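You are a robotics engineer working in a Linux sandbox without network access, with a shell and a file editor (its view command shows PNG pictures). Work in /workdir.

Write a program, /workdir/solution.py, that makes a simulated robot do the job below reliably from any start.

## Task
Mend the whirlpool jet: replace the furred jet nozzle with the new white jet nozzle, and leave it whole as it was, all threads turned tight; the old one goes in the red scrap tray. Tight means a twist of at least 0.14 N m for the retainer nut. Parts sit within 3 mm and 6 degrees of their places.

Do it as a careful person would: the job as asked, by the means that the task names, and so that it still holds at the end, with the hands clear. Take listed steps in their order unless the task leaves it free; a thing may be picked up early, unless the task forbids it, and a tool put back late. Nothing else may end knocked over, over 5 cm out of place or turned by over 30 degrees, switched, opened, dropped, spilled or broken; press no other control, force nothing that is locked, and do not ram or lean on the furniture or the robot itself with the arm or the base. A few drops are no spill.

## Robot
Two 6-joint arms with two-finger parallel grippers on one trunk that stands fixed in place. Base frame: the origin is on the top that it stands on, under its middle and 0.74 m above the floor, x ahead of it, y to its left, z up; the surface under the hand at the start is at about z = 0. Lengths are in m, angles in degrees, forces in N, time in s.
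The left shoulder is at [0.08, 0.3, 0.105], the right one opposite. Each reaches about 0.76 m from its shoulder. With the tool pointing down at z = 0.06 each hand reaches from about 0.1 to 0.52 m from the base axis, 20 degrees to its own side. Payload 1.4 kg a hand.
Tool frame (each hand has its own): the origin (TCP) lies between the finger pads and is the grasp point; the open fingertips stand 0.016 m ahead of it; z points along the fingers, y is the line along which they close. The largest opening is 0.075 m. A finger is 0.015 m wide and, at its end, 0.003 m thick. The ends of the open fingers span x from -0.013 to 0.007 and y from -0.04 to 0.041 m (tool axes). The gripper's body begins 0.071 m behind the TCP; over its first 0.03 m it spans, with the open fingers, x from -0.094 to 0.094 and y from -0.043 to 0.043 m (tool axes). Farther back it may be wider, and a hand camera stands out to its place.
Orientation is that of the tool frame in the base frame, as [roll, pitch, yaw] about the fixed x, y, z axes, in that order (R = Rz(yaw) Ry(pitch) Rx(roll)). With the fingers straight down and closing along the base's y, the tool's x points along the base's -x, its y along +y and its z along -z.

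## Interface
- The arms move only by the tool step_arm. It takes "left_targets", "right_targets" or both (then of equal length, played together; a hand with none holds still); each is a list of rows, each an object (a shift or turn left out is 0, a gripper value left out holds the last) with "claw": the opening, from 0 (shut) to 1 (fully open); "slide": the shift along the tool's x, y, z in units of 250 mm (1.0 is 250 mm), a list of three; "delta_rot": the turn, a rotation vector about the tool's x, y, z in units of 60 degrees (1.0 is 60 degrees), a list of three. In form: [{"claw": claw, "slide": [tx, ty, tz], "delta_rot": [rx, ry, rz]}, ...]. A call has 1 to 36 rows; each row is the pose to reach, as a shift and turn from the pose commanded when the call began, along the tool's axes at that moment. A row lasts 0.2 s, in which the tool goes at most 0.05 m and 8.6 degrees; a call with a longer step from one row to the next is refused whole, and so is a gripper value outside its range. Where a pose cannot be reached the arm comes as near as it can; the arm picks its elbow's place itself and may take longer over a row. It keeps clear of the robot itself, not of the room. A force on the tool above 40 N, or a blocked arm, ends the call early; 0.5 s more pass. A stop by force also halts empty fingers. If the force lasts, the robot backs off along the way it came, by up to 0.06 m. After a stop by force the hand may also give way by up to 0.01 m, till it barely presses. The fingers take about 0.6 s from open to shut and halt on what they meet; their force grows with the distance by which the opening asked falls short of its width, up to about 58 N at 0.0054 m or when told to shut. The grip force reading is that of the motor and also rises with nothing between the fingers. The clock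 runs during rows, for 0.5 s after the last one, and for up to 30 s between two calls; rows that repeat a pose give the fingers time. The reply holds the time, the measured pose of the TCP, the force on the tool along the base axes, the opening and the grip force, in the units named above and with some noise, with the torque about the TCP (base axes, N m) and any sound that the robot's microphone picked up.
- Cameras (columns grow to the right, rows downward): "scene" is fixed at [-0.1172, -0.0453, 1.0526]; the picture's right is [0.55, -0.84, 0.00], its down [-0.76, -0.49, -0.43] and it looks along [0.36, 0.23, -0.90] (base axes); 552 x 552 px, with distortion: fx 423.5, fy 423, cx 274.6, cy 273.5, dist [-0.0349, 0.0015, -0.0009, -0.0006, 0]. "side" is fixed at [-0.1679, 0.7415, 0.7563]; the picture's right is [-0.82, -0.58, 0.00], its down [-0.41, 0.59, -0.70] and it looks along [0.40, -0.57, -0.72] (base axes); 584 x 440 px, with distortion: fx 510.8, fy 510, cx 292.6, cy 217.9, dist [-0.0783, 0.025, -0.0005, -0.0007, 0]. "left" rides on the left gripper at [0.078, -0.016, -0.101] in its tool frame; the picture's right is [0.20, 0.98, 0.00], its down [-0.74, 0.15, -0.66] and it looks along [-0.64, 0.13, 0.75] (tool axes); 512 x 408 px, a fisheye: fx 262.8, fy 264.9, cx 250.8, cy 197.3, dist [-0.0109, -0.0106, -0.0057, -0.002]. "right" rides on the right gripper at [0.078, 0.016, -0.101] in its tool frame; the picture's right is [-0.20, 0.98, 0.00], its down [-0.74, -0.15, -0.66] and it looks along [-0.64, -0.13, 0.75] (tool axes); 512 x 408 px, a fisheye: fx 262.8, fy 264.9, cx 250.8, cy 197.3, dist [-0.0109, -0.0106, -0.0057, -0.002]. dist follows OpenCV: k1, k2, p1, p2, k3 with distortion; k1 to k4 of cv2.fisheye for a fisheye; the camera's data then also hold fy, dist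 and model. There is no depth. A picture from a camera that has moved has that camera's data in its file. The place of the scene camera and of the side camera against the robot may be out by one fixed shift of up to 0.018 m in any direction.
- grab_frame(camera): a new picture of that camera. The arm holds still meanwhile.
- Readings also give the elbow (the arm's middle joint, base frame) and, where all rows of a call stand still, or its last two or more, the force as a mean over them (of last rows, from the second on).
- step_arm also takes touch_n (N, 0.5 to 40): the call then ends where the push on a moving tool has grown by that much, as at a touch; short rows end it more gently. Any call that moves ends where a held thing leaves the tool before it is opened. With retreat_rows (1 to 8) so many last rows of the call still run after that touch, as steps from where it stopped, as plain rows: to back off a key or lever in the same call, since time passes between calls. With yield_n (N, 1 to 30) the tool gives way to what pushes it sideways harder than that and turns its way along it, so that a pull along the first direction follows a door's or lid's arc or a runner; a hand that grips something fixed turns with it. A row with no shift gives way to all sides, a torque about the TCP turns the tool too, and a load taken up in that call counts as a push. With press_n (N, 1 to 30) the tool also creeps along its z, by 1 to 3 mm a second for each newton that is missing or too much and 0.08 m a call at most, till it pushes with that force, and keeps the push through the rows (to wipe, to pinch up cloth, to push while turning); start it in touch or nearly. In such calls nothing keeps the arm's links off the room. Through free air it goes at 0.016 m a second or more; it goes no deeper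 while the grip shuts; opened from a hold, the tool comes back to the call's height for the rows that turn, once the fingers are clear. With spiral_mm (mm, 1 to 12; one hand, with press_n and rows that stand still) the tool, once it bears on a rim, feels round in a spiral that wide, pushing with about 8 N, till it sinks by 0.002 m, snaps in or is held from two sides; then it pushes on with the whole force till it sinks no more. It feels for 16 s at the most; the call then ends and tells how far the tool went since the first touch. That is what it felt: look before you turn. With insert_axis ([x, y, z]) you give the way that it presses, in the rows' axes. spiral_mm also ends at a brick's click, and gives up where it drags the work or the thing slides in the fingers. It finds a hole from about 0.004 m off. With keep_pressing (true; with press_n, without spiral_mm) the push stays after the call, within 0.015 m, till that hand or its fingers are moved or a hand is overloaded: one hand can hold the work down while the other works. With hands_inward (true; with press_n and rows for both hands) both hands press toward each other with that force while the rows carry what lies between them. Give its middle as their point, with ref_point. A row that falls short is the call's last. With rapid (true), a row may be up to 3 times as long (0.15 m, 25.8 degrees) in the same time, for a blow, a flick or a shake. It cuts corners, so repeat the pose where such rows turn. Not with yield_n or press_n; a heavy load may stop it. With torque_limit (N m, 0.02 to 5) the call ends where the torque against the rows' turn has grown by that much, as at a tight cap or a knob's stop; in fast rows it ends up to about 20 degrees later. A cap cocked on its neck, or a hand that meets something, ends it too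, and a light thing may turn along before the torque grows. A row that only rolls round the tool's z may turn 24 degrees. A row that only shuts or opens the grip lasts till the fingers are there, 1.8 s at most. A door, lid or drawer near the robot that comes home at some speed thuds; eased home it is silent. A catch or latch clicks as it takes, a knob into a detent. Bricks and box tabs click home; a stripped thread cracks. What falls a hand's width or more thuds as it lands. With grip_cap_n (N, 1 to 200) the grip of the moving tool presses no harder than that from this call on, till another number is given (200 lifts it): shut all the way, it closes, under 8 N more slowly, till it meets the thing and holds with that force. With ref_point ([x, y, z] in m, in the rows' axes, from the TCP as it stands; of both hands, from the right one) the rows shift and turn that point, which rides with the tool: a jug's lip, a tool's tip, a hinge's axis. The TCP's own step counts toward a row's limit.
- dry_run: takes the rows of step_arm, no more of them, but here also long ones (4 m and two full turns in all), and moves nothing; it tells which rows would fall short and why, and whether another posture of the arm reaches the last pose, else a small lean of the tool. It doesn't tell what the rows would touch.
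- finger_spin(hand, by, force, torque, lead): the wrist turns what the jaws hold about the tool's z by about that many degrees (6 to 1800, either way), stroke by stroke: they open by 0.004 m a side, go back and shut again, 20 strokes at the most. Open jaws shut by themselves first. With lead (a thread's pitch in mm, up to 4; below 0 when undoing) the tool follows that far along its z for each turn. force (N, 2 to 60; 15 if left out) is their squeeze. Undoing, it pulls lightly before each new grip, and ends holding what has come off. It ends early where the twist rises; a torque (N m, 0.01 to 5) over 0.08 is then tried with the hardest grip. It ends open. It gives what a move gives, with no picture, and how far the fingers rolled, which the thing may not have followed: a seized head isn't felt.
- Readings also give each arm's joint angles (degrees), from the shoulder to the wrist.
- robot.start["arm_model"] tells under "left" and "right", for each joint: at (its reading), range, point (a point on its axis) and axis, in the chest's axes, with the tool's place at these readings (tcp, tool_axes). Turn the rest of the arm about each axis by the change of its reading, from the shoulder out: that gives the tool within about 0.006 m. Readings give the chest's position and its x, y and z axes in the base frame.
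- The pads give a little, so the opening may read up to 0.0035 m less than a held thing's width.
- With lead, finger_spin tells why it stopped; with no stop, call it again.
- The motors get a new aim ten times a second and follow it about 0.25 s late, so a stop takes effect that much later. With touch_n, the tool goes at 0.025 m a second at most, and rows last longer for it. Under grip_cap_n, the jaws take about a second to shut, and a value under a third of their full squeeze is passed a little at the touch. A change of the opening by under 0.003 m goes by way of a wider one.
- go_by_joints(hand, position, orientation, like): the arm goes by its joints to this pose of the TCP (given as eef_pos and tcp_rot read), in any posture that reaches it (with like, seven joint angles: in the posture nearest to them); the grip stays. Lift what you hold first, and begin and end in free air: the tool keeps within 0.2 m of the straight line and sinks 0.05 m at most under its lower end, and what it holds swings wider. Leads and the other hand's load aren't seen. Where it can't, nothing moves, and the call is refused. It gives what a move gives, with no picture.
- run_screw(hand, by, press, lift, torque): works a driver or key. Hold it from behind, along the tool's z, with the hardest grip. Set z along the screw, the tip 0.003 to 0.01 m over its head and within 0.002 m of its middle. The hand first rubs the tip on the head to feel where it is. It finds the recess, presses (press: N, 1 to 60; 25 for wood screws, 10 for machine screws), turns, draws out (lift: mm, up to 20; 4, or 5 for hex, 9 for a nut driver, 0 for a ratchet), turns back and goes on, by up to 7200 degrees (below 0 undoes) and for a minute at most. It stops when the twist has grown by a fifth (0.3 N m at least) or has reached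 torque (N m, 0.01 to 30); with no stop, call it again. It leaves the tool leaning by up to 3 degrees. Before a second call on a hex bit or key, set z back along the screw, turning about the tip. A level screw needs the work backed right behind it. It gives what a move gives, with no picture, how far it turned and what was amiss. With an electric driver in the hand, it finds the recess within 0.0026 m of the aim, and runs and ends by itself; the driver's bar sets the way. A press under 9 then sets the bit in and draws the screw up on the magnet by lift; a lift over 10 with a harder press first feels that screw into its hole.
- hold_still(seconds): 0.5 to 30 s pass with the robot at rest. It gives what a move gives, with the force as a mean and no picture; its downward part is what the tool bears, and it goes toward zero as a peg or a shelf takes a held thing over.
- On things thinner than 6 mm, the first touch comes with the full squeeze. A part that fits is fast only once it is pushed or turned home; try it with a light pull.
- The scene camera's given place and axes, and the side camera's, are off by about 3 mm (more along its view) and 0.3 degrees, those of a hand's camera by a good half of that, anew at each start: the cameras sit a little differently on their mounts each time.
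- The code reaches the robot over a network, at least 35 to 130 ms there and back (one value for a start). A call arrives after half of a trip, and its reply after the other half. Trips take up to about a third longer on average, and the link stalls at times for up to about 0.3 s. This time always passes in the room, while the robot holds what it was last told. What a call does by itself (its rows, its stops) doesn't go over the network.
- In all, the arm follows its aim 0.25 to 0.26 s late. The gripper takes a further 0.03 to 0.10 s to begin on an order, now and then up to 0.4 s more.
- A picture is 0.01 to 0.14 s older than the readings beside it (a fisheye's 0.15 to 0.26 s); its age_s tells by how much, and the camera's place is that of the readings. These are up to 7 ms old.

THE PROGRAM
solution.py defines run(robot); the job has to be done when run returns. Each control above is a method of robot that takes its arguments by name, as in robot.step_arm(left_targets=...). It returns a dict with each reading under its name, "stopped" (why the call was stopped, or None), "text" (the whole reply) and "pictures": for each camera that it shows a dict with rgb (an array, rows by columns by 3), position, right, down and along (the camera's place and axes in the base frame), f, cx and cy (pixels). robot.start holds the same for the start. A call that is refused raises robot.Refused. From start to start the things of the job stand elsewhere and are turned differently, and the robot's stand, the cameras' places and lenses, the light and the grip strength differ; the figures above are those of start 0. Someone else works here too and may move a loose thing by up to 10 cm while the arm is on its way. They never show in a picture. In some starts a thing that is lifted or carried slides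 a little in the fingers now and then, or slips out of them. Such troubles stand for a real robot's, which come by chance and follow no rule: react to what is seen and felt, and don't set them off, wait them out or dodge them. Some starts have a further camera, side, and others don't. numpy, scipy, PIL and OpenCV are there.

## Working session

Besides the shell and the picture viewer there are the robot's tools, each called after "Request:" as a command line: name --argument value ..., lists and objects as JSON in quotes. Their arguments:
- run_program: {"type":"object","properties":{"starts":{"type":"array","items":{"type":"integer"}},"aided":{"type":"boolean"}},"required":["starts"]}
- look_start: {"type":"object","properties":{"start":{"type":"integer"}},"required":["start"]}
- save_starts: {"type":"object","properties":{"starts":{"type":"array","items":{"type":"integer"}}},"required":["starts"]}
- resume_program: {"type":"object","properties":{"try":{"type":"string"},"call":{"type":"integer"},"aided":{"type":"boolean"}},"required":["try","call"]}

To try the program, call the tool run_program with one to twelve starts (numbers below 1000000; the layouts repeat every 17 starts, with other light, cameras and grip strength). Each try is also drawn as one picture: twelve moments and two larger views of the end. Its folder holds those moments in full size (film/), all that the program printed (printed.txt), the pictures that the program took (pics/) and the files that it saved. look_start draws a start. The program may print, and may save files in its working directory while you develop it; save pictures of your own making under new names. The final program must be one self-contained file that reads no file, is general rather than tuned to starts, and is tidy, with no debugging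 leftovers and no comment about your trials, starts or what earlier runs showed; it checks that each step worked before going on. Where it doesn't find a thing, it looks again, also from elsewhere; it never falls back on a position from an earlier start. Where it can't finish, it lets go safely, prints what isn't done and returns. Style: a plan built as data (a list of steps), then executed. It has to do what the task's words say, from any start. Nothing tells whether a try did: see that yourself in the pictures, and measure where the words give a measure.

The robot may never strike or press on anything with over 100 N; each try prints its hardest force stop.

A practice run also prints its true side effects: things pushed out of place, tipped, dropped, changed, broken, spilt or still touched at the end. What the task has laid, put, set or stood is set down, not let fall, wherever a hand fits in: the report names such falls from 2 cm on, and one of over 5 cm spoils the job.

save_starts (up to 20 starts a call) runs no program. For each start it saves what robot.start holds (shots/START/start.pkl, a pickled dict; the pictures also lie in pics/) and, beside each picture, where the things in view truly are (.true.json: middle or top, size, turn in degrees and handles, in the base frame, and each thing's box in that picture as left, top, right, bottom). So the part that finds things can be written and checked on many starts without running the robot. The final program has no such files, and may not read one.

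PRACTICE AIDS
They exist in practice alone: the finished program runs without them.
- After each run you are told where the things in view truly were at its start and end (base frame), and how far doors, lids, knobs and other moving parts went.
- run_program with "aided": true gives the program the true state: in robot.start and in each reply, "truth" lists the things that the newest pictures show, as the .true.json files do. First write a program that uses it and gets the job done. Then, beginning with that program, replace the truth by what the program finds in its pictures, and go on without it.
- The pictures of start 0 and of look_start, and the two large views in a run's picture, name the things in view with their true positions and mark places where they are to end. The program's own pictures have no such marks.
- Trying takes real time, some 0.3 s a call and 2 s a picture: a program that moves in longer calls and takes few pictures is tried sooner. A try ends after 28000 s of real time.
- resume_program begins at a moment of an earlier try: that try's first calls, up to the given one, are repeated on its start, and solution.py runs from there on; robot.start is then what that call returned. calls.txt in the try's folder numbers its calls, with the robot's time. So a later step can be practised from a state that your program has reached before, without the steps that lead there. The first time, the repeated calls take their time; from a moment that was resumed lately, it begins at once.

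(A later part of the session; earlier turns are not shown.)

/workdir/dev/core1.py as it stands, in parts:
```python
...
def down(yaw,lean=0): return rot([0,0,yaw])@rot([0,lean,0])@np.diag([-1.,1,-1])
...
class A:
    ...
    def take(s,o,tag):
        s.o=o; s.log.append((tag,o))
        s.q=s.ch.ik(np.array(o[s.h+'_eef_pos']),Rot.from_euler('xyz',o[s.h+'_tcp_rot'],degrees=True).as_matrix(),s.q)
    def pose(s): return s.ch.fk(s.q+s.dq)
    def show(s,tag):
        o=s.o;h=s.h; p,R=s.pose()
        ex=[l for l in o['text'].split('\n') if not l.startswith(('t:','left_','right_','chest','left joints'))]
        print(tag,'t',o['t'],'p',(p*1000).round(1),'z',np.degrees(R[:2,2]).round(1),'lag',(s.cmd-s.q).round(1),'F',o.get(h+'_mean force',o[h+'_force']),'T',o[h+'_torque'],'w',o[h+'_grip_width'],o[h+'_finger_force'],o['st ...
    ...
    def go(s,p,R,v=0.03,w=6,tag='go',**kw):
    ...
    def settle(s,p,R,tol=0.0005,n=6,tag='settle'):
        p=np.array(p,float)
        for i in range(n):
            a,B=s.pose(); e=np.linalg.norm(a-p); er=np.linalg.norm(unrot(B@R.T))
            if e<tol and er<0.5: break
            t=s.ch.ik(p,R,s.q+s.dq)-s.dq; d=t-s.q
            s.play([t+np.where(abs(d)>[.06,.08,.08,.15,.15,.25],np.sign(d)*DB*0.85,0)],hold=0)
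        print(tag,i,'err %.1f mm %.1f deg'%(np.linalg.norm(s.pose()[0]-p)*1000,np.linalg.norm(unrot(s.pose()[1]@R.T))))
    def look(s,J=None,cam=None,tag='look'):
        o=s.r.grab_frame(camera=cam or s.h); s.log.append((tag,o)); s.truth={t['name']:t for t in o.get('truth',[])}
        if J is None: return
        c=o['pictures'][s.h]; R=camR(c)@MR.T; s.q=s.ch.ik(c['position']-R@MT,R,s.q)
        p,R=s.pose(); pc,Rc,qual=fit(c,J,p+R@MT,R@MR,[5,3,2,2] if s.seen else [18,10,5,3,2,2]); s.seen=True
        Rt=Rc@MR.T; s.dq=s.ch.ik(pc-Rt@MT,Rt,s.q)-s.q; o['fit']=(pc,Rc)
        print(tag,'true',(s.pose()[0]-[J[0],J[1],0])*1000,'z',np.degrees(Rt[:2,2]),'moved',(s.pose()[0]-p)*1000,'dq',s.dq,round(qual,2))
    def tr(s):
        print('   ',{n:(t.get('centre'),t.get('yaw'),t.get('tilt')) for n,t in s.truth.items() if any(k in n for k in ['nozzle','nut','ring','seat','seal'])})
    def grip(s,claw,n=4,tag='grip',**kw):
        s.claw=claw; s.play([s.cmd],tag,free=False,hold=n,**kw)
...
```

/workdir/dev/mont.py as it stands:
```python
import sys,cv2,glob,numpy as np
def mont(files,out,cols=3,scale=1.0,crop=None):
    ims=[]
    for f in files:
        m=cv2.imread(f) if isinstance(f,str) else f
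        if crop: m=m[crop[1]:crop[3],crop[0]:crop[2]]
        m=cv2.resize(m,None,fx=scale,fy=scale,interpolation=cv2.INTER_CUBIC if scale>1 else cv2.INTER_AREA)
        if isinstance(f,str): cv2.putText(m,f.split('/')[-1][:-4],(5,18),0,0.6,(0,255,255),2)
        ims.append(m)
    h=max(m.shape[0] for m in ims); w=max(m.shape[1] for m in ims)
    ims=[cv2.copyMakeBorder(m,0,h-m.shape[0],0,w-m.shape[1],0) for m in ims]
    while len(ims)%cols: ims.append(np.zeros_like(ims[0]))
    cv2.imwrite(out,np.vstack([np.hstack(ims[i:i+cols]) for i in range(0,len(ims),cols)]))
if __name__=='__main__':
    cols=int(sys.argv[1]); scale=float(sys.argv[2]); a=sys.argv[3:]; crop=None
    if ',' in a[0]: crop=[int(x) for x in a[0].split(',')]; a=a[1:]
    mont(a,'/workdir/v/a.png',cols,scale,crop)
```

Request:
run_program --starts '[3]' --aided true

```text
start 3: the program ran to its end; ended at 34 s after 42 calls; force stops 0; side effects: jet trim is still touched; picture: runs/004_start3/film.png
truly, at the start (base frame, m): white jet nozzle middle [0.293, 0.019, 0.018], turned -87.0 degrees; retainer nut middle [0.28, 0.137, 0.074], turned -90.0 degrees; chrome trim ring middle [0.28, 0.137, 0.073], turned -90.0 degrees; furred jet nozzle middle [0.28, 0.137, 0.083], turned -90.0 degrees; jet scrap top [0.265, 0.294, 0.004], turned -87.0 degrees; white mosaic tile middle [0.358, -0.238, 0.006], turned -87.0 degrees; green mosaic tile middle [0.438, -0.238, 0.006], turned -88.0 degrees; green mosaic tile middle [0.278, -0.238, 0.006], turned -95.0 degrees; red scrap tray middle [0.265, 0.294, 0.013], turned -87.0 degrees; blue mosaic tile middle [0.358, -0.153, 0.006], turned -86.0 degrees; blue mosaic tile middle [0.438, -0.153, 0.006], turned -92.0 degrees; drain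 leaflet middle [0.594, -0.393, 0.133], turned -90.0 degrees; jet leaflet middle [0.53, 0.126, 0.133], turned -80.0 degrees; white mosaic tile middle [0.278, -0.153, 0.006], turned -93.0 degrees; drain cover middle [0.41, -0.483, 0.004], turned -90.0 degrees; spacer block middle [0.195, -0.253, 0.007], turned 0.0 degrees
truly, at the end (base frame, m): white jet nozzle middle [0.293, 0.019, 0.018], turned -87.0 degrees; retainer nut middle [0.28, 0.137, 0.074], turned -90.0 degrees; chrome trim ring middle [0.277, 0.137, 0.136], turned -90.0 degrees; jet scrap top [0.265, 0.294, 0.004], turned -87.0 degrees; white mosaic tile middle [0.358, -0.238, 0.006], turned -87.0 degrees; green mosaic tile middle [0.438, -0.238, 0.006], turned -88.0 degrees; green mosaic tile middle [0.278, -0.238, 0.006], turned -95.0 degrees; blue mosaic tile middle [0.358, -0.153, 0.006], turned -86.0 degrees; blue mosaic tile middle [0.438, -0.153, 0.006], turned -92.0 degrees; red scrap tray middle [0.265, 0.294, 0.013], turned -87.0 degrees; drain leaflet middle [0.594, -0.393, 0.133], turned -90.0 degrees; white mosaic tile middle [0.278, -0.153, 0.006], turned -93.0 degrees; drain cover middle [0.41, -0.483, 0.004], turned -90.0 degrees; spacer block middle [0.195, -0.253, 0.007], turned 0.0 degrees; spacer block middle [0.195, -0.353, 0.007], turned 0.0 degrees; jet leaflet middle [0.53, 0.126, 0.133], turned -80.0 degrees
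': ([0.279, 0.136, 0.081], -90.0, 0), 'furred jet nozzle': ([0.28, 0.137, 0.083], -90.0, 0)}
go t 26.4 p [279.9 137.7  92.9] z [-0.2  0.4] lag [-0.4 -1.1 -1.1  0.8 -1.   0.1] F [-0.68, -0.66, -4.34] T [0.02, -0.07, 0.03] w 0.0557 27.0  
look true [-0.51  0.51 92.63] z [0.02 0.16] moved [ 0.02  0.11 -0.24] dq [ 1.3  -0.77  0.54 -0.99  2.79  0.26] 0.64
    {'white jet nozzle': ([0.293, 0.019, 0.018], -87.0, 0), 'retainer nut': ([0.28, 0.137, 0.074], -90.0, 0), 'chrome trim ring': ([0.278, 0.137, 0.086], -90.0, 0), 'furred jet nozzle': ([0.28, 0.137, 0.083], -90.0, 0)}
go t 28.2 p [279.9 137.8  98. ] z [-0.   0.3] lag [-0.1 -0.4 -1.3  0.9 -0.6  0.2] F [-1.59, 0.52, -4.33] T [-0.01, -0.12, 0.02] w 0.0557 26.9  
look true [-0.56  0.62 97.92] z [-0.04  0.19] moved [-0.33  0.14 -0.62] dq [ 1.3  -0.91  0.83 -1.22  2.76  0.27] 0.68
    {'white jet nozzle': ([0.293, 0.019, 0.018], -87.0, 0), 'retainer nut': ([0.28, 0.137, 0.074], -90.0, 0), 'chrome trim ring': ([0.278, 0.137, 0.092], -90.0, 0), 'furred jet nozzle': ([0.28, 0.137, 0.083], -90.0, 0)}
go t 29.9 p [279.  138.3 108.9] z [-0.4  0.5] lag [-0.1 -0.7 -1.   0.3 -0.6  0.3] F [-1.67, 0.83, -3.95] T [0.01, -0.07, -0.01] w 0.0557 27.0  
look true [ -1.59   1.47 109.93] z [-0.37  0.39] moved [-0.3   0.2   1.06] dq [ 1.3  -1.08  0.78 -1.08  2.75  0.28] 0.69
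    {'white jet nozzle': ([0.293, 0.019, 0.018], -87.0, 0), 'retainer nut': ([0.28, 0.137, 0.074], -90.0, 0), 'chrome trim ring': ([0.277, 0.137, 0.103], -90.0, 1), 'furred jet nozzle': ([0.28, 0.137, 0.083], -90.0, 0)}
go t 31.9 p [278.5 138.3 124.9] z [-0.3  0.6] lag [-0.2 -0.2 -0.9  0.1 -0.6  0.4] F [-2.4, 1.74, -4.62] T [0.0, -0.03, -0.04] w 0.0557 27.1  
look true [ -1.45   1.09 124.88] z [-0.48  0.62] moved [0.34 0.37 0.07] dq [ 1.21 -0.95  0.64 -0.94  2.8   0.34] 0.73
    {'white jet nozzle': ([0.293, 0.019, 0.018], -87.0, 0), 'retainer nut': ([0.28, 0.137, 0.074], -90.0, 0), 'chrome trim ring': ([0.278, 0.137, 0.118], -90.0, 1), 'furred jet nozzle': ([0.28, 0.137, 0.083], -90.0, 0)}
go t 34.0 p [278.7 138.9 143. ] z [-0.5  0.5] lag [-0.1  0.  -1.4  0.6 -0.8 -0. ] F [-3.02, 1.92, -4.3] T [0.03, -0.06, 0.05] w 0.0557 27.4  
look true [ -2.37   1.68 143.17] z [0.   0.13] moved [-0.66  0.26  0.15] dq [ 1.31 -1.66  1.33 -1.53  2.9   0.33] 0.7
    {'white jet nozzle': ([0.293, 0.019, 0.018], -87.0, 0), 'retainer nut': ([0.28, 0.137, 0.074], -90.0, 0), 'chrome trim ring': ([0.277, 0.137, 0.136], -90.0, 1), 'furred jet nozzle': ([0.28, 0.137, 0.083], -90.0, 0)}
```

```bash
cd /workdir; head -24 runs/004_start3/printed.txt | grep -v "white jet" | cut -c1-190; python3 dev/mont.py 3 2 130,0,380,260 $(ls runs/004_start3/pics/*left.png | sed -n '6p;7p;11p;13p;14p;15p')
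```

```text
go t 1.2 p [343.9 293.9 155.2] z [ 0.  -0.7] lag [ 0.1 -0.8  0.9  0.7  0.   0.3] F [6.0, 0.5, 3.2] T [0.02, -0.05, -0.03] w 0.0753 0.1  
go t 3.4 p [278.8 137.5 148.6] z [-0.1  0.2] lag [ 0.5 -0.8  0.9 -0.7  0.8 -0.6] F [-5.7, 3.8, -5.1] T [-0.1, -0.03, 0.07] w 0.0753 0.1  
look true [ -0.32   0.93 150.47] z [2.28 1.54] moved [1.14 0.75 1.87] dq [ 1.17 -0.82  0.4  -0.6   2.52  0.59] 0.94
go t 4.6 p [283.9 135.2 125.2] z [-0.8  1. ] lag [-0.5  0.8  0.9 -0.7 -0.8 -0.6] F [-1.3, -0.9, 1.6] T [0.13, -0.01, 0.06] w 0.0753 0.1  
settle 5 err 0.3 mm 0.2 deg
look true [  0.96  -0.46 124.61] z [ 0.36 -0.07] moved [ 1.5  -0.6  -0.55] dq [ 1.25 -0.79  0.43 -1.    2.78  0.56] 0.9
settle 2 err 0.4 mm 0.2 deg
look true [ -0.4    0.62 125.15] z [-0.09  0.23] moved [-0.65  1.06  0.48] dq [ 1.17 -0.75  0.33 -0.63  2.79  0.47] 0.91
go t 13.2 p [280.9 138.3  80. ] z [-0.   0.1] lag [ 0.2  0.8  0.9 -0.7 -0.5 -0.6] F [0.2, -0.5, 2.6] T [0.07, -0.02, 0.11] w 0.0753 0.0  
look true [-0.43  1.26 80.13] z [-0.26  0.24] moved [-1.06  0.55  0.26] dq [ 1.2  -0.76  0.34 -0.35  2.72  0.26] 0.73
settle 5 err 1.1 mm 0.3 deg
look true [ 0.03  0.02 80.01] z [ 0.03 -0.12] moved [ 0.14 -0.81 -0.31] dq [ 1.25 -0.89  0.51 -0.68  2.57  0.14] 0.72
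grip t 20.6 p [281.3 138.   80.4] z [ 0.1 -0.1] lag [-0.2 -0.1  0.  -0.6 -0.1  0.1] F [0.79, -1.64, 0.61] T [0.02, 0.04, 0.02] w 0.0557 27.1  
look true [ 1.16  0.86 79.95] z [ 0.06 -0.  ] moved [ 0.06  0.23 -0.11] dq [ 1.25 -0.77  0.41 -0.56  2.67  0.25] 0.72
go t 22.0 p [280.  137.4  83.1] z [-0.1  0.2] lag [ 0.4 -0.8 -0.9  0.6 -0.2  0.3] F [-2.12, 2.44, -6.1] T [-0.03, -0.09, 0.0] w 0.0557 27.3  ['heard: pop']
look true [ 1.11  0.88 80.04] z [0.04 0.02] moved [ 1.81  0.73 -3.06] dq [ 0.92 -0.7   0.99 -1.49  2.69  0.2 ] 0.75
go t 23.5 p [280.  137.3  85.1] z [0.  0.4] lag [ 0.3 -1.  -1.1  0.9 -0.4  0.3] F [0.61, 1.93, -4.62] T [-0.1, 0.0, -0.02] w 0.0557 27.2  
look true [-0.24 -0.25 87.33] z [-0.2   0.51] moved [ 0.2  -0.42  2.43] dq [ 1.   -0.49  0.22 -0.71  2.78  0.29] 0.67
go t 24.9 p [281.  138.2  87.6] z [-0.3  0.5] lag [-0.3 -1.4 -0.3  0.3 -1.1  0.1] F [0.36, -0.48, -3.6] T [0.03, -0.1, 0.02] w 0.0557 27.7  
look true [-0.25 -0.13 87.49] z [-0.26  0.49] moved [-1.09 -1.04  0.1 ] dq [ 1.33 -0.53  0.25 -0.67  2.82  0.32] 0.67
```

View /workdir/v/a.png

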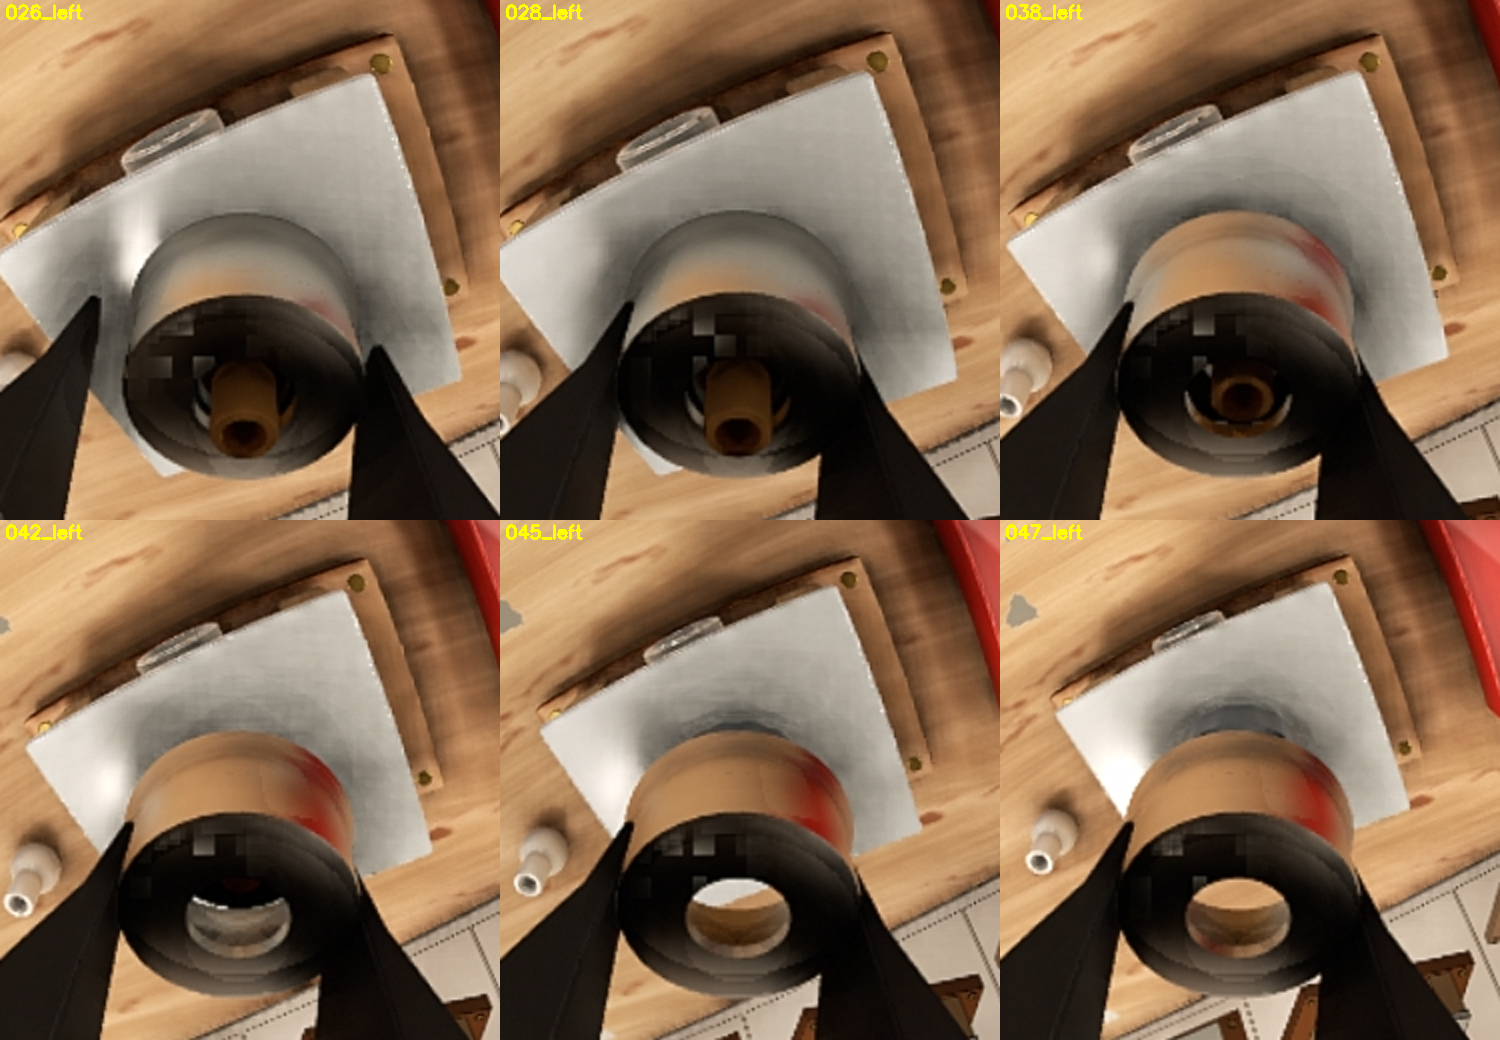

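```bash
df -h /workdir | tail -1; cd /workdir/dev && cat > harness.py <<'EOF'

# ---- development harness ----
import pickle as _pk, sys as _sys, traceback as _tb
class _Rec:
    def __init__(s,robot,past):
        s.robot=robot; s.Refused=robot.Refused; s.past=past; s.calls=[past[0] if past else ('start',{},robot.start)]; s.start=s.calls[0][2]
    def __getattr__(s,name):
        def f(**kw):
            i=len(s.calls)
            if i<len(s.past):
                if s.past[i][0]!=name: raise RuntimeError('replay differs at %d: %s %s'%(i,name,s.past[i][0]))
                o=s.past[i][2]
            else: o=getattr(s.robot,name)(**kw)
            s.calls.append((name,kw,o)); return o
        return f
_run=run
def run(robot):
    global REC
    past=_pk.load(open('/workdir/runs/%s/calls.pkl'%RESUME[0],'rb'))[:RESUME[1]+1] if RESUME else []
    REC=r=_Rec(robot,past); out=_sys.stdout; f=open('log.txt','w',buffering=1)
    class W:
        new=True
        def write(s,t):
            if s.new and t: f.write('[%d] '%(len(r.calls)-1))
            f.write(t); s.new=t.endswith('\n')
        def flush(s): pass
    _sys.stdout=W()
    try: _run(r)
    except Exception: _tb.print_exc(file=f); _tb.print_exc(limit=-2,file=out)
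    finally:
        _sys.stdout=out; f.close(); _pk.dump(r.calls,open('calls.pkl','wb'))
EOF
cat > mk.sh <<'EOF'
#!/bin/bash
# usage: mk.sh RESUME files...
r=$1; shift; cd /workdir/dev; { cat "$@"; echo "RESUME=$r"; cat harness.py; } > ../solution.py; python3 -m py_compile ../solution.py
EOF
chmod +x mk.sh; cat > e4.py <<'EOF'
def run(robot):
    a=A(robot)
    J=np.array([t for t in robot.start['truth'] if t['name']=='chrome trim ring'][0]['centre']); J[2]=0
    yaw=np.degrees(np.arctan2(J[1]-0.3,J[0]-0.06)); R=down(yaw); Z=np.array([0,0,1.])
    a.go(a.pose()[0]+[-0.05,0,0.02],a.pose()[1])
    a.go(J+0.15*Z,R); a.look(J)
    a.go(J+0.125*Z,R); a.settle(J+0.125*Z,R); a.look(J)
    a.go(J+0.081*Z,R,v=0.01); a.settle(J+0.081*Z,R)
    a.grip(0.0,grip_cap_n=30)
    a.go(J+0.14*Z,R,v=0.005)
    P=np.array([0.16,0.1,0]); RP=down(-60)
    a.go(P+0.14*Z,RP); a.go(P+0.04*Z,RP); a.look(); a.tr()
    for z in [0.032,0.029,0.026,0.023,0.020]:
        a.go(P+z*Z,RP,v=0.002,free=False,hold=3); a.look(); a.tr()
    a.grip(1.0); a.look(); a.tr(); a.go(P+0.07*Z,RP,v=0.01); a.look(); a.tr(); a.go(P+0.14*Z,RP);a.look()
    a.go(J+0.14*Z,R); a.look(J); a.go(J+0.11*Z,R); a.settle(J+0.11*Z,R); a.look(J)
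    a.go(J+0.08*Z,R,v=0.01); a.settle(J+0.08*Z,R); a.look(J); a.tr()
    a.grip(0.0,grip_cap_n=30); a.look(J); a.tr()
    for k in range(5):
        a.take(robot.finger_spin(hand='left',by=-300,force=30,lead=-2.0),'spin'); a.cmd=a.q.copy(); a.show('spin'); a.look(J); a.tr()
        if a.o['left_finger_force']>10: break
EOF
./mk.sh None core1.py e4.py
```

```text
/dev/vda        252G  1.5G   80G   2% /
```

Request:
run_program --starts '[3]' --aided true

```text
start 3: the program ran to its end; ended at 137 s after 60 calls; force stops 0; side effects: none; picture: runs/005_start3/film.png
truly, at the start (base frame, m): white jet nozzle middle [0.293, 0.019, 0.018], turned -87.0 degrees; retainer nut middle [0.28, 0.137, 0.074], turned -90.0 degrees; chrome trim ring middle [0.28, 0.137, 0.073], turned -90.0 degrees; furred jet nozzle middle [0.28, 0.137, 0.083], turned -90.0 degrees; jet scrap top [0.265, 0.294, 0.004], turned -87.0 degrees; white mosaic tile middle [0.358, -0.238, 0.006], turned -87.0 degrees; green mosaic tile middle [0.438, -0.238, 0.006], turned -88.0 degrees; green mosaic tile middle [0.278, -0.238, 0.006], turned -95.0 degrees; red scrap tray middle [0.265, 0.294, 0.013], turned -87.0 degrees; blue mosaic tile middle [0.358, -0.153, 0.006], turned -86.0 degrees; blue mosaic tile middle [0.438, -0.153, 0.006], turned -92.0 degrees; drain leaflet middle [0.594, -0.393, 0.133], turned -90.0 degrees; jet leaflet middle [0.53, 0.126, 0.133], turned -80.0 degrees; white mosaic tile middle [0.278, -0.153, 0.006], turned -93.0 degrees; drain cover middle [0.41, -0.483, 0.004], turned -90.0 degrees; spacer block middle [0.195, -0.253, 0.007], turned 0.0 degrees
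truly, at the end (base frame, m): white jet nozzle middle [0.293, 0.019, 0.018], turned -87.0 degrees; retainer nut middle [0.28, 0.137, 0.075], turned 13.0 degrees; chrome trim ring middle [0.16, 0.097, 0.017], turned -114.0 degrees; furred jet nozzle middle [0.28, 0.137, 0.083], turned -90.0 degrees; jet scrap top [0.265, 0.294, 0.004], turned -87.0 degrees; white mosaic tile middle [0.358, -0.238, 0.006], turned -87.0 degrees; green mosaic tile middle [0.438, -0.238, 0.006], turned -88.0 degrees; green mosaic tile middle [0.278, -0.238, 0.006], turned -95.0 degrees; blue mosaic tile middle [0.358, -0.153, 0.006], turned -86.0 degrees; blue mosaic tile middle [0.438, -0.153, 0.006], turned -92.0 degrees; red scrap tray middle [0.265, 0.294, 0.013], turned -87.0 degrees; drain leaflet middle [0.594, -0.393, 0.133], turned -90.0 degrees; white mosaic tile middle [0.278, -0.153, 0.006], turned -93.0 degrees; drain cover middle [0.41, -0.483, 0.004], turned -90.0 degrees; spacer block middle [0.195, -0.253, 0.007], turned 0.0 degrees; spacer block middle [0.195, -0.353, 0.007], turned 0.0 degrees
```

```bash
cd /workdir; cat runs/005*/log.txt | sed -n '11,200p' | sed "s/'white jet nozzle': ([^)]*), //; s/'//g" | cut -c1-330
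```

```text
[20] go t 23.2 p [159.3  99.3 136.6] z [-0.9  1.1] lag [ 0.5 -0.8  0.9 -0.7 -0.8  0.6] F [3.5, -5.5, 1.7] T [-0.06, -0.04, -0.03] w 0.0557 27.0  
[21] go t 24.8 p [162.3 109.1  39. ] z [0.5 1.4] lag [-0.5  0.8  0.9 -0.6  0.8  0.6] F [-0.5, -1.0, 2.5] T [0.05, 0.09, -0.04] w 0.0557 27.6  
[22]     {retainer nut: ([0.28, 0.137, 0.074], -90.0, 0), chrome trim ring: ([0.162, 0.106, 0.031], -113.0, 1), furred jet nozzle: ([0.28, 0.137, 0.083], -90.0, 0)}
[23] go t 27.3 p [158.9  98.9  32.7] z [-0.2 -0.1] lag [ 0.2  0.7  1.2 -0.9 -0.6  0.1] F [0.04, 0.99, 2.5] T [0.09, -0.06, 0.07] w 0.0557 26.9  
[24]     {retainer nut: ([0.28, 0.137, 0.074], -90.0, 0), chrome trim ring: ([0.16, 0.098, 0.025], -114.0, 0), furred jet nozzle: ([0.28, 0.137, 0.083], -90.0, 0)}
[25] go t 29.2 p [161.5  98.4  30.3] z [ 0.2 -0.4] lag [-0.3  0.7  1.2 -0.6  0.7  0.5] F [-0.26, -0.79, 2.66] T [0.03, 0.11, 0.03] w 0.0557 27.0  
[26]     {retainer nut: ([0.28, 0.137, 0.074], -90.0, 0), chrome trim ring: ([0.16, 0.096, 0.022], -113.0, 0), furred jet nozzle: ([0.28, 0.137, 0.083], -90.0, 0)}
[27] go t 31.1 p [159.8  98.5  28. ] z [ 0.1 -0.4] lag [ 0.1  1.2  1.1 -0.8  0.1  0.5] F [0.5, -0.12, 2.73] T [0.07, 0.01, 0.02] w 0.0557 26.5  
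[28]     {retainer nut: ([0.28, 0.137, 0.074], -90.0, 0), chrome trim ring: ([0.16, 0.097, 0.02], -113.0, 0), furred jet nozzle: ([0.28, 0.137, 0.083], -90.0, 0)}
[29] go t 33.0 p [160.5  99.3  25. ] z [ 0.  -0.3] lag [-0.2  1.1  1.2 -0.9  0.5  0.4] F [-0.54, -0.47, 3.93] T [0.13, 0.05, 0.04] w 0.0557 27.0  
[30]     {retainer nut: ([0.28, 0.137, 0.074], -90.0, 0), chrome trim ring: ([0.16, 0.097, 0.017], -114.0, 0), furred jet nozzle: ([0.28, 0.137, 0.083], -90.0, 0)}
[31] go t 34.9 p [159.6  98.8  24.9] z [ 0.1 -0.3] lag [-0.   1.4  1.5 -1.6  0.4  0.5] F [1.3, -0.42, 7.52] T [0.17, 0.16, -0.01] w 0.0557 26.5  
[32]     {retainer nut: ([0.28, 0.137, 0.074], -90.0, 0), chrome trim ring: ([0.16, 0.097, 0.017], -114.0, 0), furred jet nozzle: ([0.28, 0.137, 0.083], -90.0, 0)}
[33] grip t 36.8 p [159.   97.6  20.2] z [-0.3 -0.3] lag [-0.   0.6  1.2 -0.6  0.8  0.5] F [-0.14, -0.3, 3.47] T [0.05, 0.06, 0.02] w 0.0746 0.0  
[34]     {retainer nut: ([0.28, 0.137, 0.074], -90.0, 0), chrome trim ring: ([0.16, 0.097, 0.017], -114.0, 0), furred jet nozzle: ([0.28, 0.137, 0.083], -90.0, 0)}
[35] go t 38.7 p [160.6  99.7  71.1] z [-0.1  0. ] lag [-0.5 -0.8 -0.9  0.7  0.8  0.7] F [-2.3, 0.1, -4.6] T [-0.1, 0.04, 0.07] w 0.0746 0.1  
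[36]     {retainer nut: ([0.28, 0.137, 0.074], -90.0, 0), chrome trim ring: ([0.16, 0.097, 0.017], -114.0, 0), furred jet nozzle: ([0.28, 0.137, 0.083], -90.0, 0)}
[37] go t 40.2 p [157.3 100.3 139.4] z [ 0.1 -0.5] lag [ 0.5 -0.8 -0.9  0.7  0.5  0.6] F [1.6, 0.1, -5.0] T [-0.08, 0.07, -0.05] w 0.0746 0.0  
[39] go t 42.1 p [283.4 137.2 138.9] z [-0.   0.3] lag [-0.5  0.8 -0.9  0.7  0.8 -0.6] F [-6.9, 4.1, -4.0] T [-0.04, -0.04, -0.05] w 0.0746 0.0  
[40] look true [  3.41  -1.91 138.83] z [ 0.27 -0.05] moved [ 0.31 -1.91 -0.37] dq [ 1.42 -0.88  0.49 -0.99  2.71  0.44] 0.98
[41] go t 43.2 p [278.9 135.5 108.3] z [-0.4  0.3] lag [ 0.5 -0.8  0.9 -0.7 -0.4  0.7] F [5.0, -2.0, 2.7] T [0.11, 0.02, -0.06] w 0.0746 0.1  
[47] settle 5 err 0.7 mm 0.2 deg
[48] look true [  0.55   1.09 110.  ] z [-0.13  0.12] moved [ 0.53  1.46 -0.3 ] dq [ 1.16 -0.74  0.43 -0.82  2.78  0.38] 0.96
[49] go t 49.8 p [281.8 136.3  83.2] z [ 0.8 -0.5] lag [ 0.4  0.8  0.9 -0.7 -0.1  0.4] F [1.4, 0.3, 3.0] T [0.09, -0.02, -0.03] w 0.0746 0.1  
[55] settle 5 err 1.0 mm 0.2 deg
[56] look true [-0.21  1.23 79.44] z [-0.34  0.23] moved [-0.25  0.88 -0.16] dq [ 1.05 -0.68  0.44 -0.66  2.74  0.2 ] 0.78
[56]     {retainer nut: ([0.28, 0.137, 0.074], -90.0, 0), chrome trim ring: ([0.16, 0.097, 0.017], -114.0, 0), furred jet nozzle: ([0.28, 0.137, 0.083], -90.0, 0)}
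[57] grip t 57.4 p [280.1 138.9  79.4] z [-0.2  0.4] lag [ 0.1 -0.8  0.  -0.1 -0.2  0.1] F [1.3, -0.68, -0.98] T [0.03, 0.04, 0.0] w 0.0478 28.8  
[58] look true [ 0.11  1.64 79.48] z [-0.24  0.24] moved [ 0.08  0.26 -0.04] dq [ 0.98 -0.74  0.51 -0.72  2.7   0.15] 0.79
[58]     {retainer nut: ([0.28, 0.137, 0.074], -90.0, 0), chrome trim ring: ([0.16, 0.097, 0.017], -114.0, 0), furred jet nozzle: ([0.28, 0.137, 0.083], -90.0, 0)}
[59] spin t 136.8 p [284.9 144.3 122.4] z [0.1 0.4] lag [0. 0. 0. 0. 0. 0.] F [0.16, -0.28, 1.63] T [0.02, 0.0, 0.0] w 0.0 45.1 the grip shut on nothing [fingers rolled: -102.0, strokes: 4, stopped: the grip shut on nothing]
[60] look true [  2.82   3.15 124.66] z [-0.43 -0.55] moved [-1.23 -4.4   2.3 ] dq [ 1.29 -0.49 -0.08 -0.32  1.63  0.46] 0.95
[60]     {retainer nut: ([0.28, 0.137, 0.075], 13.0, 0), chrome trim ring: ([0.16, 0.097, 0.017], -114.0, 0), furred jet nozzle: ([0.28, 0.137, 0.083], -90.0, 0)}
```

```bash
cd /workdir; ls runs/005*/pics | grep png | tr '\n' ' '; ls runs/005*/film; python3 dev/mont.py 3 2 130,0,380,260 $(ls runs/005*/pics/*left.png | sed -n '11p;12p;14p;15p;16p;18p'); python3 -c "
import pickle,glob
c=pickle.load(open(glob.glob('runs/005*/calls.pkl')[0],'rb')); print(c[59][2]['text']); print(c[59][2].keys())"
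```

```text
000_left.png 000_right.png 000_scene.png 000_side.png 003_left.png 011_left.png 026_left.png 029_left.png 031_left.png 033_left.png 036_left.png 038_left.png 040_left.png 043_left.png 045_left.png 047_left.png 056_left.png 065_left.png 068_left.png 071_left.png 00_0s.png
01_5s.png
02_11s.png
03_16s.png
04_21s.png
05_27s.png
06_39s.png
07_44s.png
08_50s.png
09_57s.png
10_137s.png
11_137s.png
t: 136.8
left_eef_pos: [0.2835, 0.1414, 0.1233]
left_tcp_rot: [178.0, -1.6, -88.4]
left_force: [0.3, -0.5, 1.5]
left_mean force: [0.16, -0.28, 1.63]
left_torque: [0.02, 0.0, 0.0]
left_grip_width: 0.0
left_finger_force: 45.1
left_joint angles: [25.8, -3.9, 0.0, 109.0, 75.9, 87.7, 117.3]
left_elbow: [0.0612, 0.2972, 0.3696]
right_eef_pos: [0.397, -0.2944, 0.1261]
right_tcp_rot: [179.4, -0.5, 179.9]
right_force: [-0.3, 0.8, -0.1]
right_mean force: [0.03, -0.05, -0.17]
right_torque: [-0.03, 0.03, 0.02]
right_grip_width: 0.0751
right_finger_force: 0.1
right_joint angles: [0.6, 25.0, 0.0, 73.8, 81.7, 89.4, 0.7]
right_elbow: [0.1955, -0.3004, 0.3438]
chest position: [-0.0001, -0.0001, 0.1049]
chest axes: [[1.0, 0.0, 0.0], [0.0, 1.0, 0.0], [0.0, 0.0, 1.0]]
fingers rolled: -102.0
strokes: 4
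stopped: the grip shut on nothing
dict_keys(['stopped', 'text', 't', 'left_eef_pos', 'left_tcp_rot', 'left_force', 'left_mean force', 'left_torque', 'left_grip_width', 'left_finger_force', 'left_joint angles', 'left_elbow', 'right_eef_pos', 'right_tcp_rot', 'right_force', 'right_mean force', 'right_torque', 'right_grip_width', 'right_finger_force', 'right_joint angles', 'right_elbow', 'chest position', 'chest axes', 'fingers rolled', 'strokes', 'truth', 'pictures'])
```

View /workdir/v/a.png

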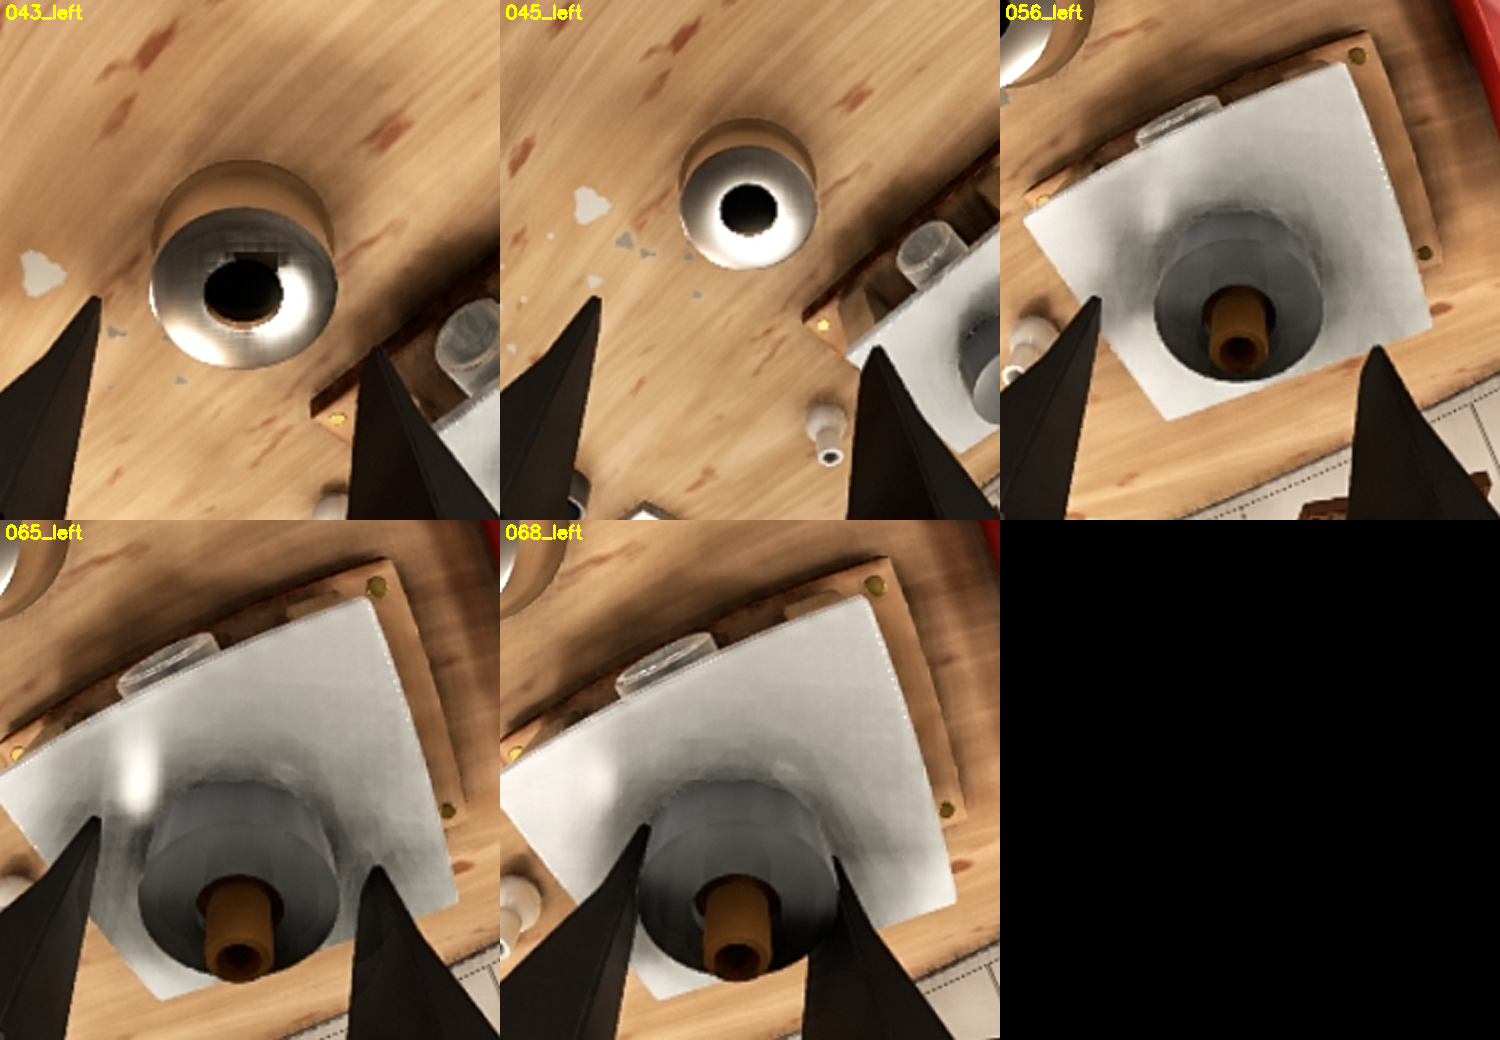

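```bash
cd /workdir/dev && python3 - <<'EOF'
s=open('e4.py').read()
s=s[:s.index("    for k in range(5):")]
s+='''    z=0.080
    for k in range(8):
        a.grip(0.85,n=3); a.go(J+z*Z,down(yaw-75) if k==0 else down(yaw),tag='')
        if k: a.go(J+z*Z,down(yaw-75),tag='')
        a.settle(J+z*Z,down(yaw-75),tol=0.001); a.look(J); a.tr()
        a.grip(0.0,grip_cap_n=30,n=6)
        for y in [-25,25,75]:
            z+=0.002*50/360; a.go(J+z*Z,down(yaw+y),free=False)
        a.look(J); a.tr()
        a.go(J+(z+0.004)*Z,down(yaw+75),free=False,hold=2); a.look(J); a.tr()
        if a.truth['retainer nut']['centre'][2]>z-0.0035: break
        a.go(J+z*Z,down(yaw+75),free=False)
'''
open('e5.py','w').write(s)
EOF
./mk.sh "('005_start3',58)" core1.py e5.py
```

```text
(no output)
```

Request:
resume_program --try "005_start3" --call 58 --aided true

```text
start 3: the program ran to its end; ended at 256 s after 128 calls; force stops 0; side effects: jet nut is still touched; picture: runs/006_start3/film.png
truly, at the start (base frame, m): white jet nozzle middle [0.293, 0.019, 0.018], turned -87.0 degrees; retainer nut middle [0.28, 0.137, 0.074], turned -90.0 degrees; chrome trim ring middle [0.28, 0.137, 0.073], turned -90.0 degrees; furred jet nozzle middle [0.28, 0.137, 0.083], turned -90.0 degrees; jet scrap top [0.265, 0.294, 0.004], turned -87.0 degrees; white mosaic tile middle [0.358, -0.238, 0.006], turned -87.0 degrees; green mosaic tile middle [0.438, -0.238, 0.006], turned -88.0 degrees; green mosaic tile middle [0.278, -0.238, 0.006], turned -95.0 degrees; red scrap tray middle [0.265, 0.294, 0.013], turned -87.0 degrees; blue mosaic tile middle [0.358, -0.153, 0.006], turned -86.0 degrees; blue mosaic tile middle [0.438, -0.153, 0.006], turned -92.0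 degrees; drain leaflet middle [0.594, -0.393, 0.133], turned -90.0 degrees; jet leaflet middle [0.53, 0.126, 0.133], turned -80.0 degrees; white mosaic tile middle [0.278, -0.153, 0.006], turned -93.0 degrees; drain cover middle [0.41, -0.483, 0.004], turned -90.0 degrees; spacer block middle [0.195, -0.253, 0.007], turned 0.0 degrees
truly, at the end (base frame, m): white jet nozzle middle [0.293, 0.019, 0.018], turned -87.0 degrees; retainer nut middle [0.283, 0.138, 0.088], turned 24.0 degrees; chrome trim ring middle [0.16, 0.097, 0.017], turned -114.0 degrees; furred jet nozzle middle [0.28, 0.137, 0.083], turned -90.0 degrees; jet scrap top [0.265, 0.294, 0.004], turned -87.0 degrees; white mosaic tile middle [0.358, -0.238, 0.006], turned -87.0 degrees; green mosaic tile middle [0.438, -0.238, 0.006], turned -88.0 degrees; green mosaic tile middle [0.278, -0.238, 0.006], turned -95.0 degrees; red scrap tray middle [0.265, 0.294, 0.013], turned -87.0 degrees; blue mosaic tile middle [0.358, -0.153, 0.006], turned -86.0 degrees; blue mosaic tile middle [0.438, -0.153, 0.006], turned -92.0 degrees; drain leaflet middle [0.594, -0.393, 0.133], turned -90.0 degrees; white mosaic tile middle [0.278, -0.153, 0.006], turned -93.0 degrees; drain cover middle [0.41, -0.483, 0.004], turned -90.0 degrees; spacer block middle [0.195, -0.253, 0.007], turned 0.0 degrees; jet leaflet middle [0.53, 0.126, 0.133], turned -80.0 degrees
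```

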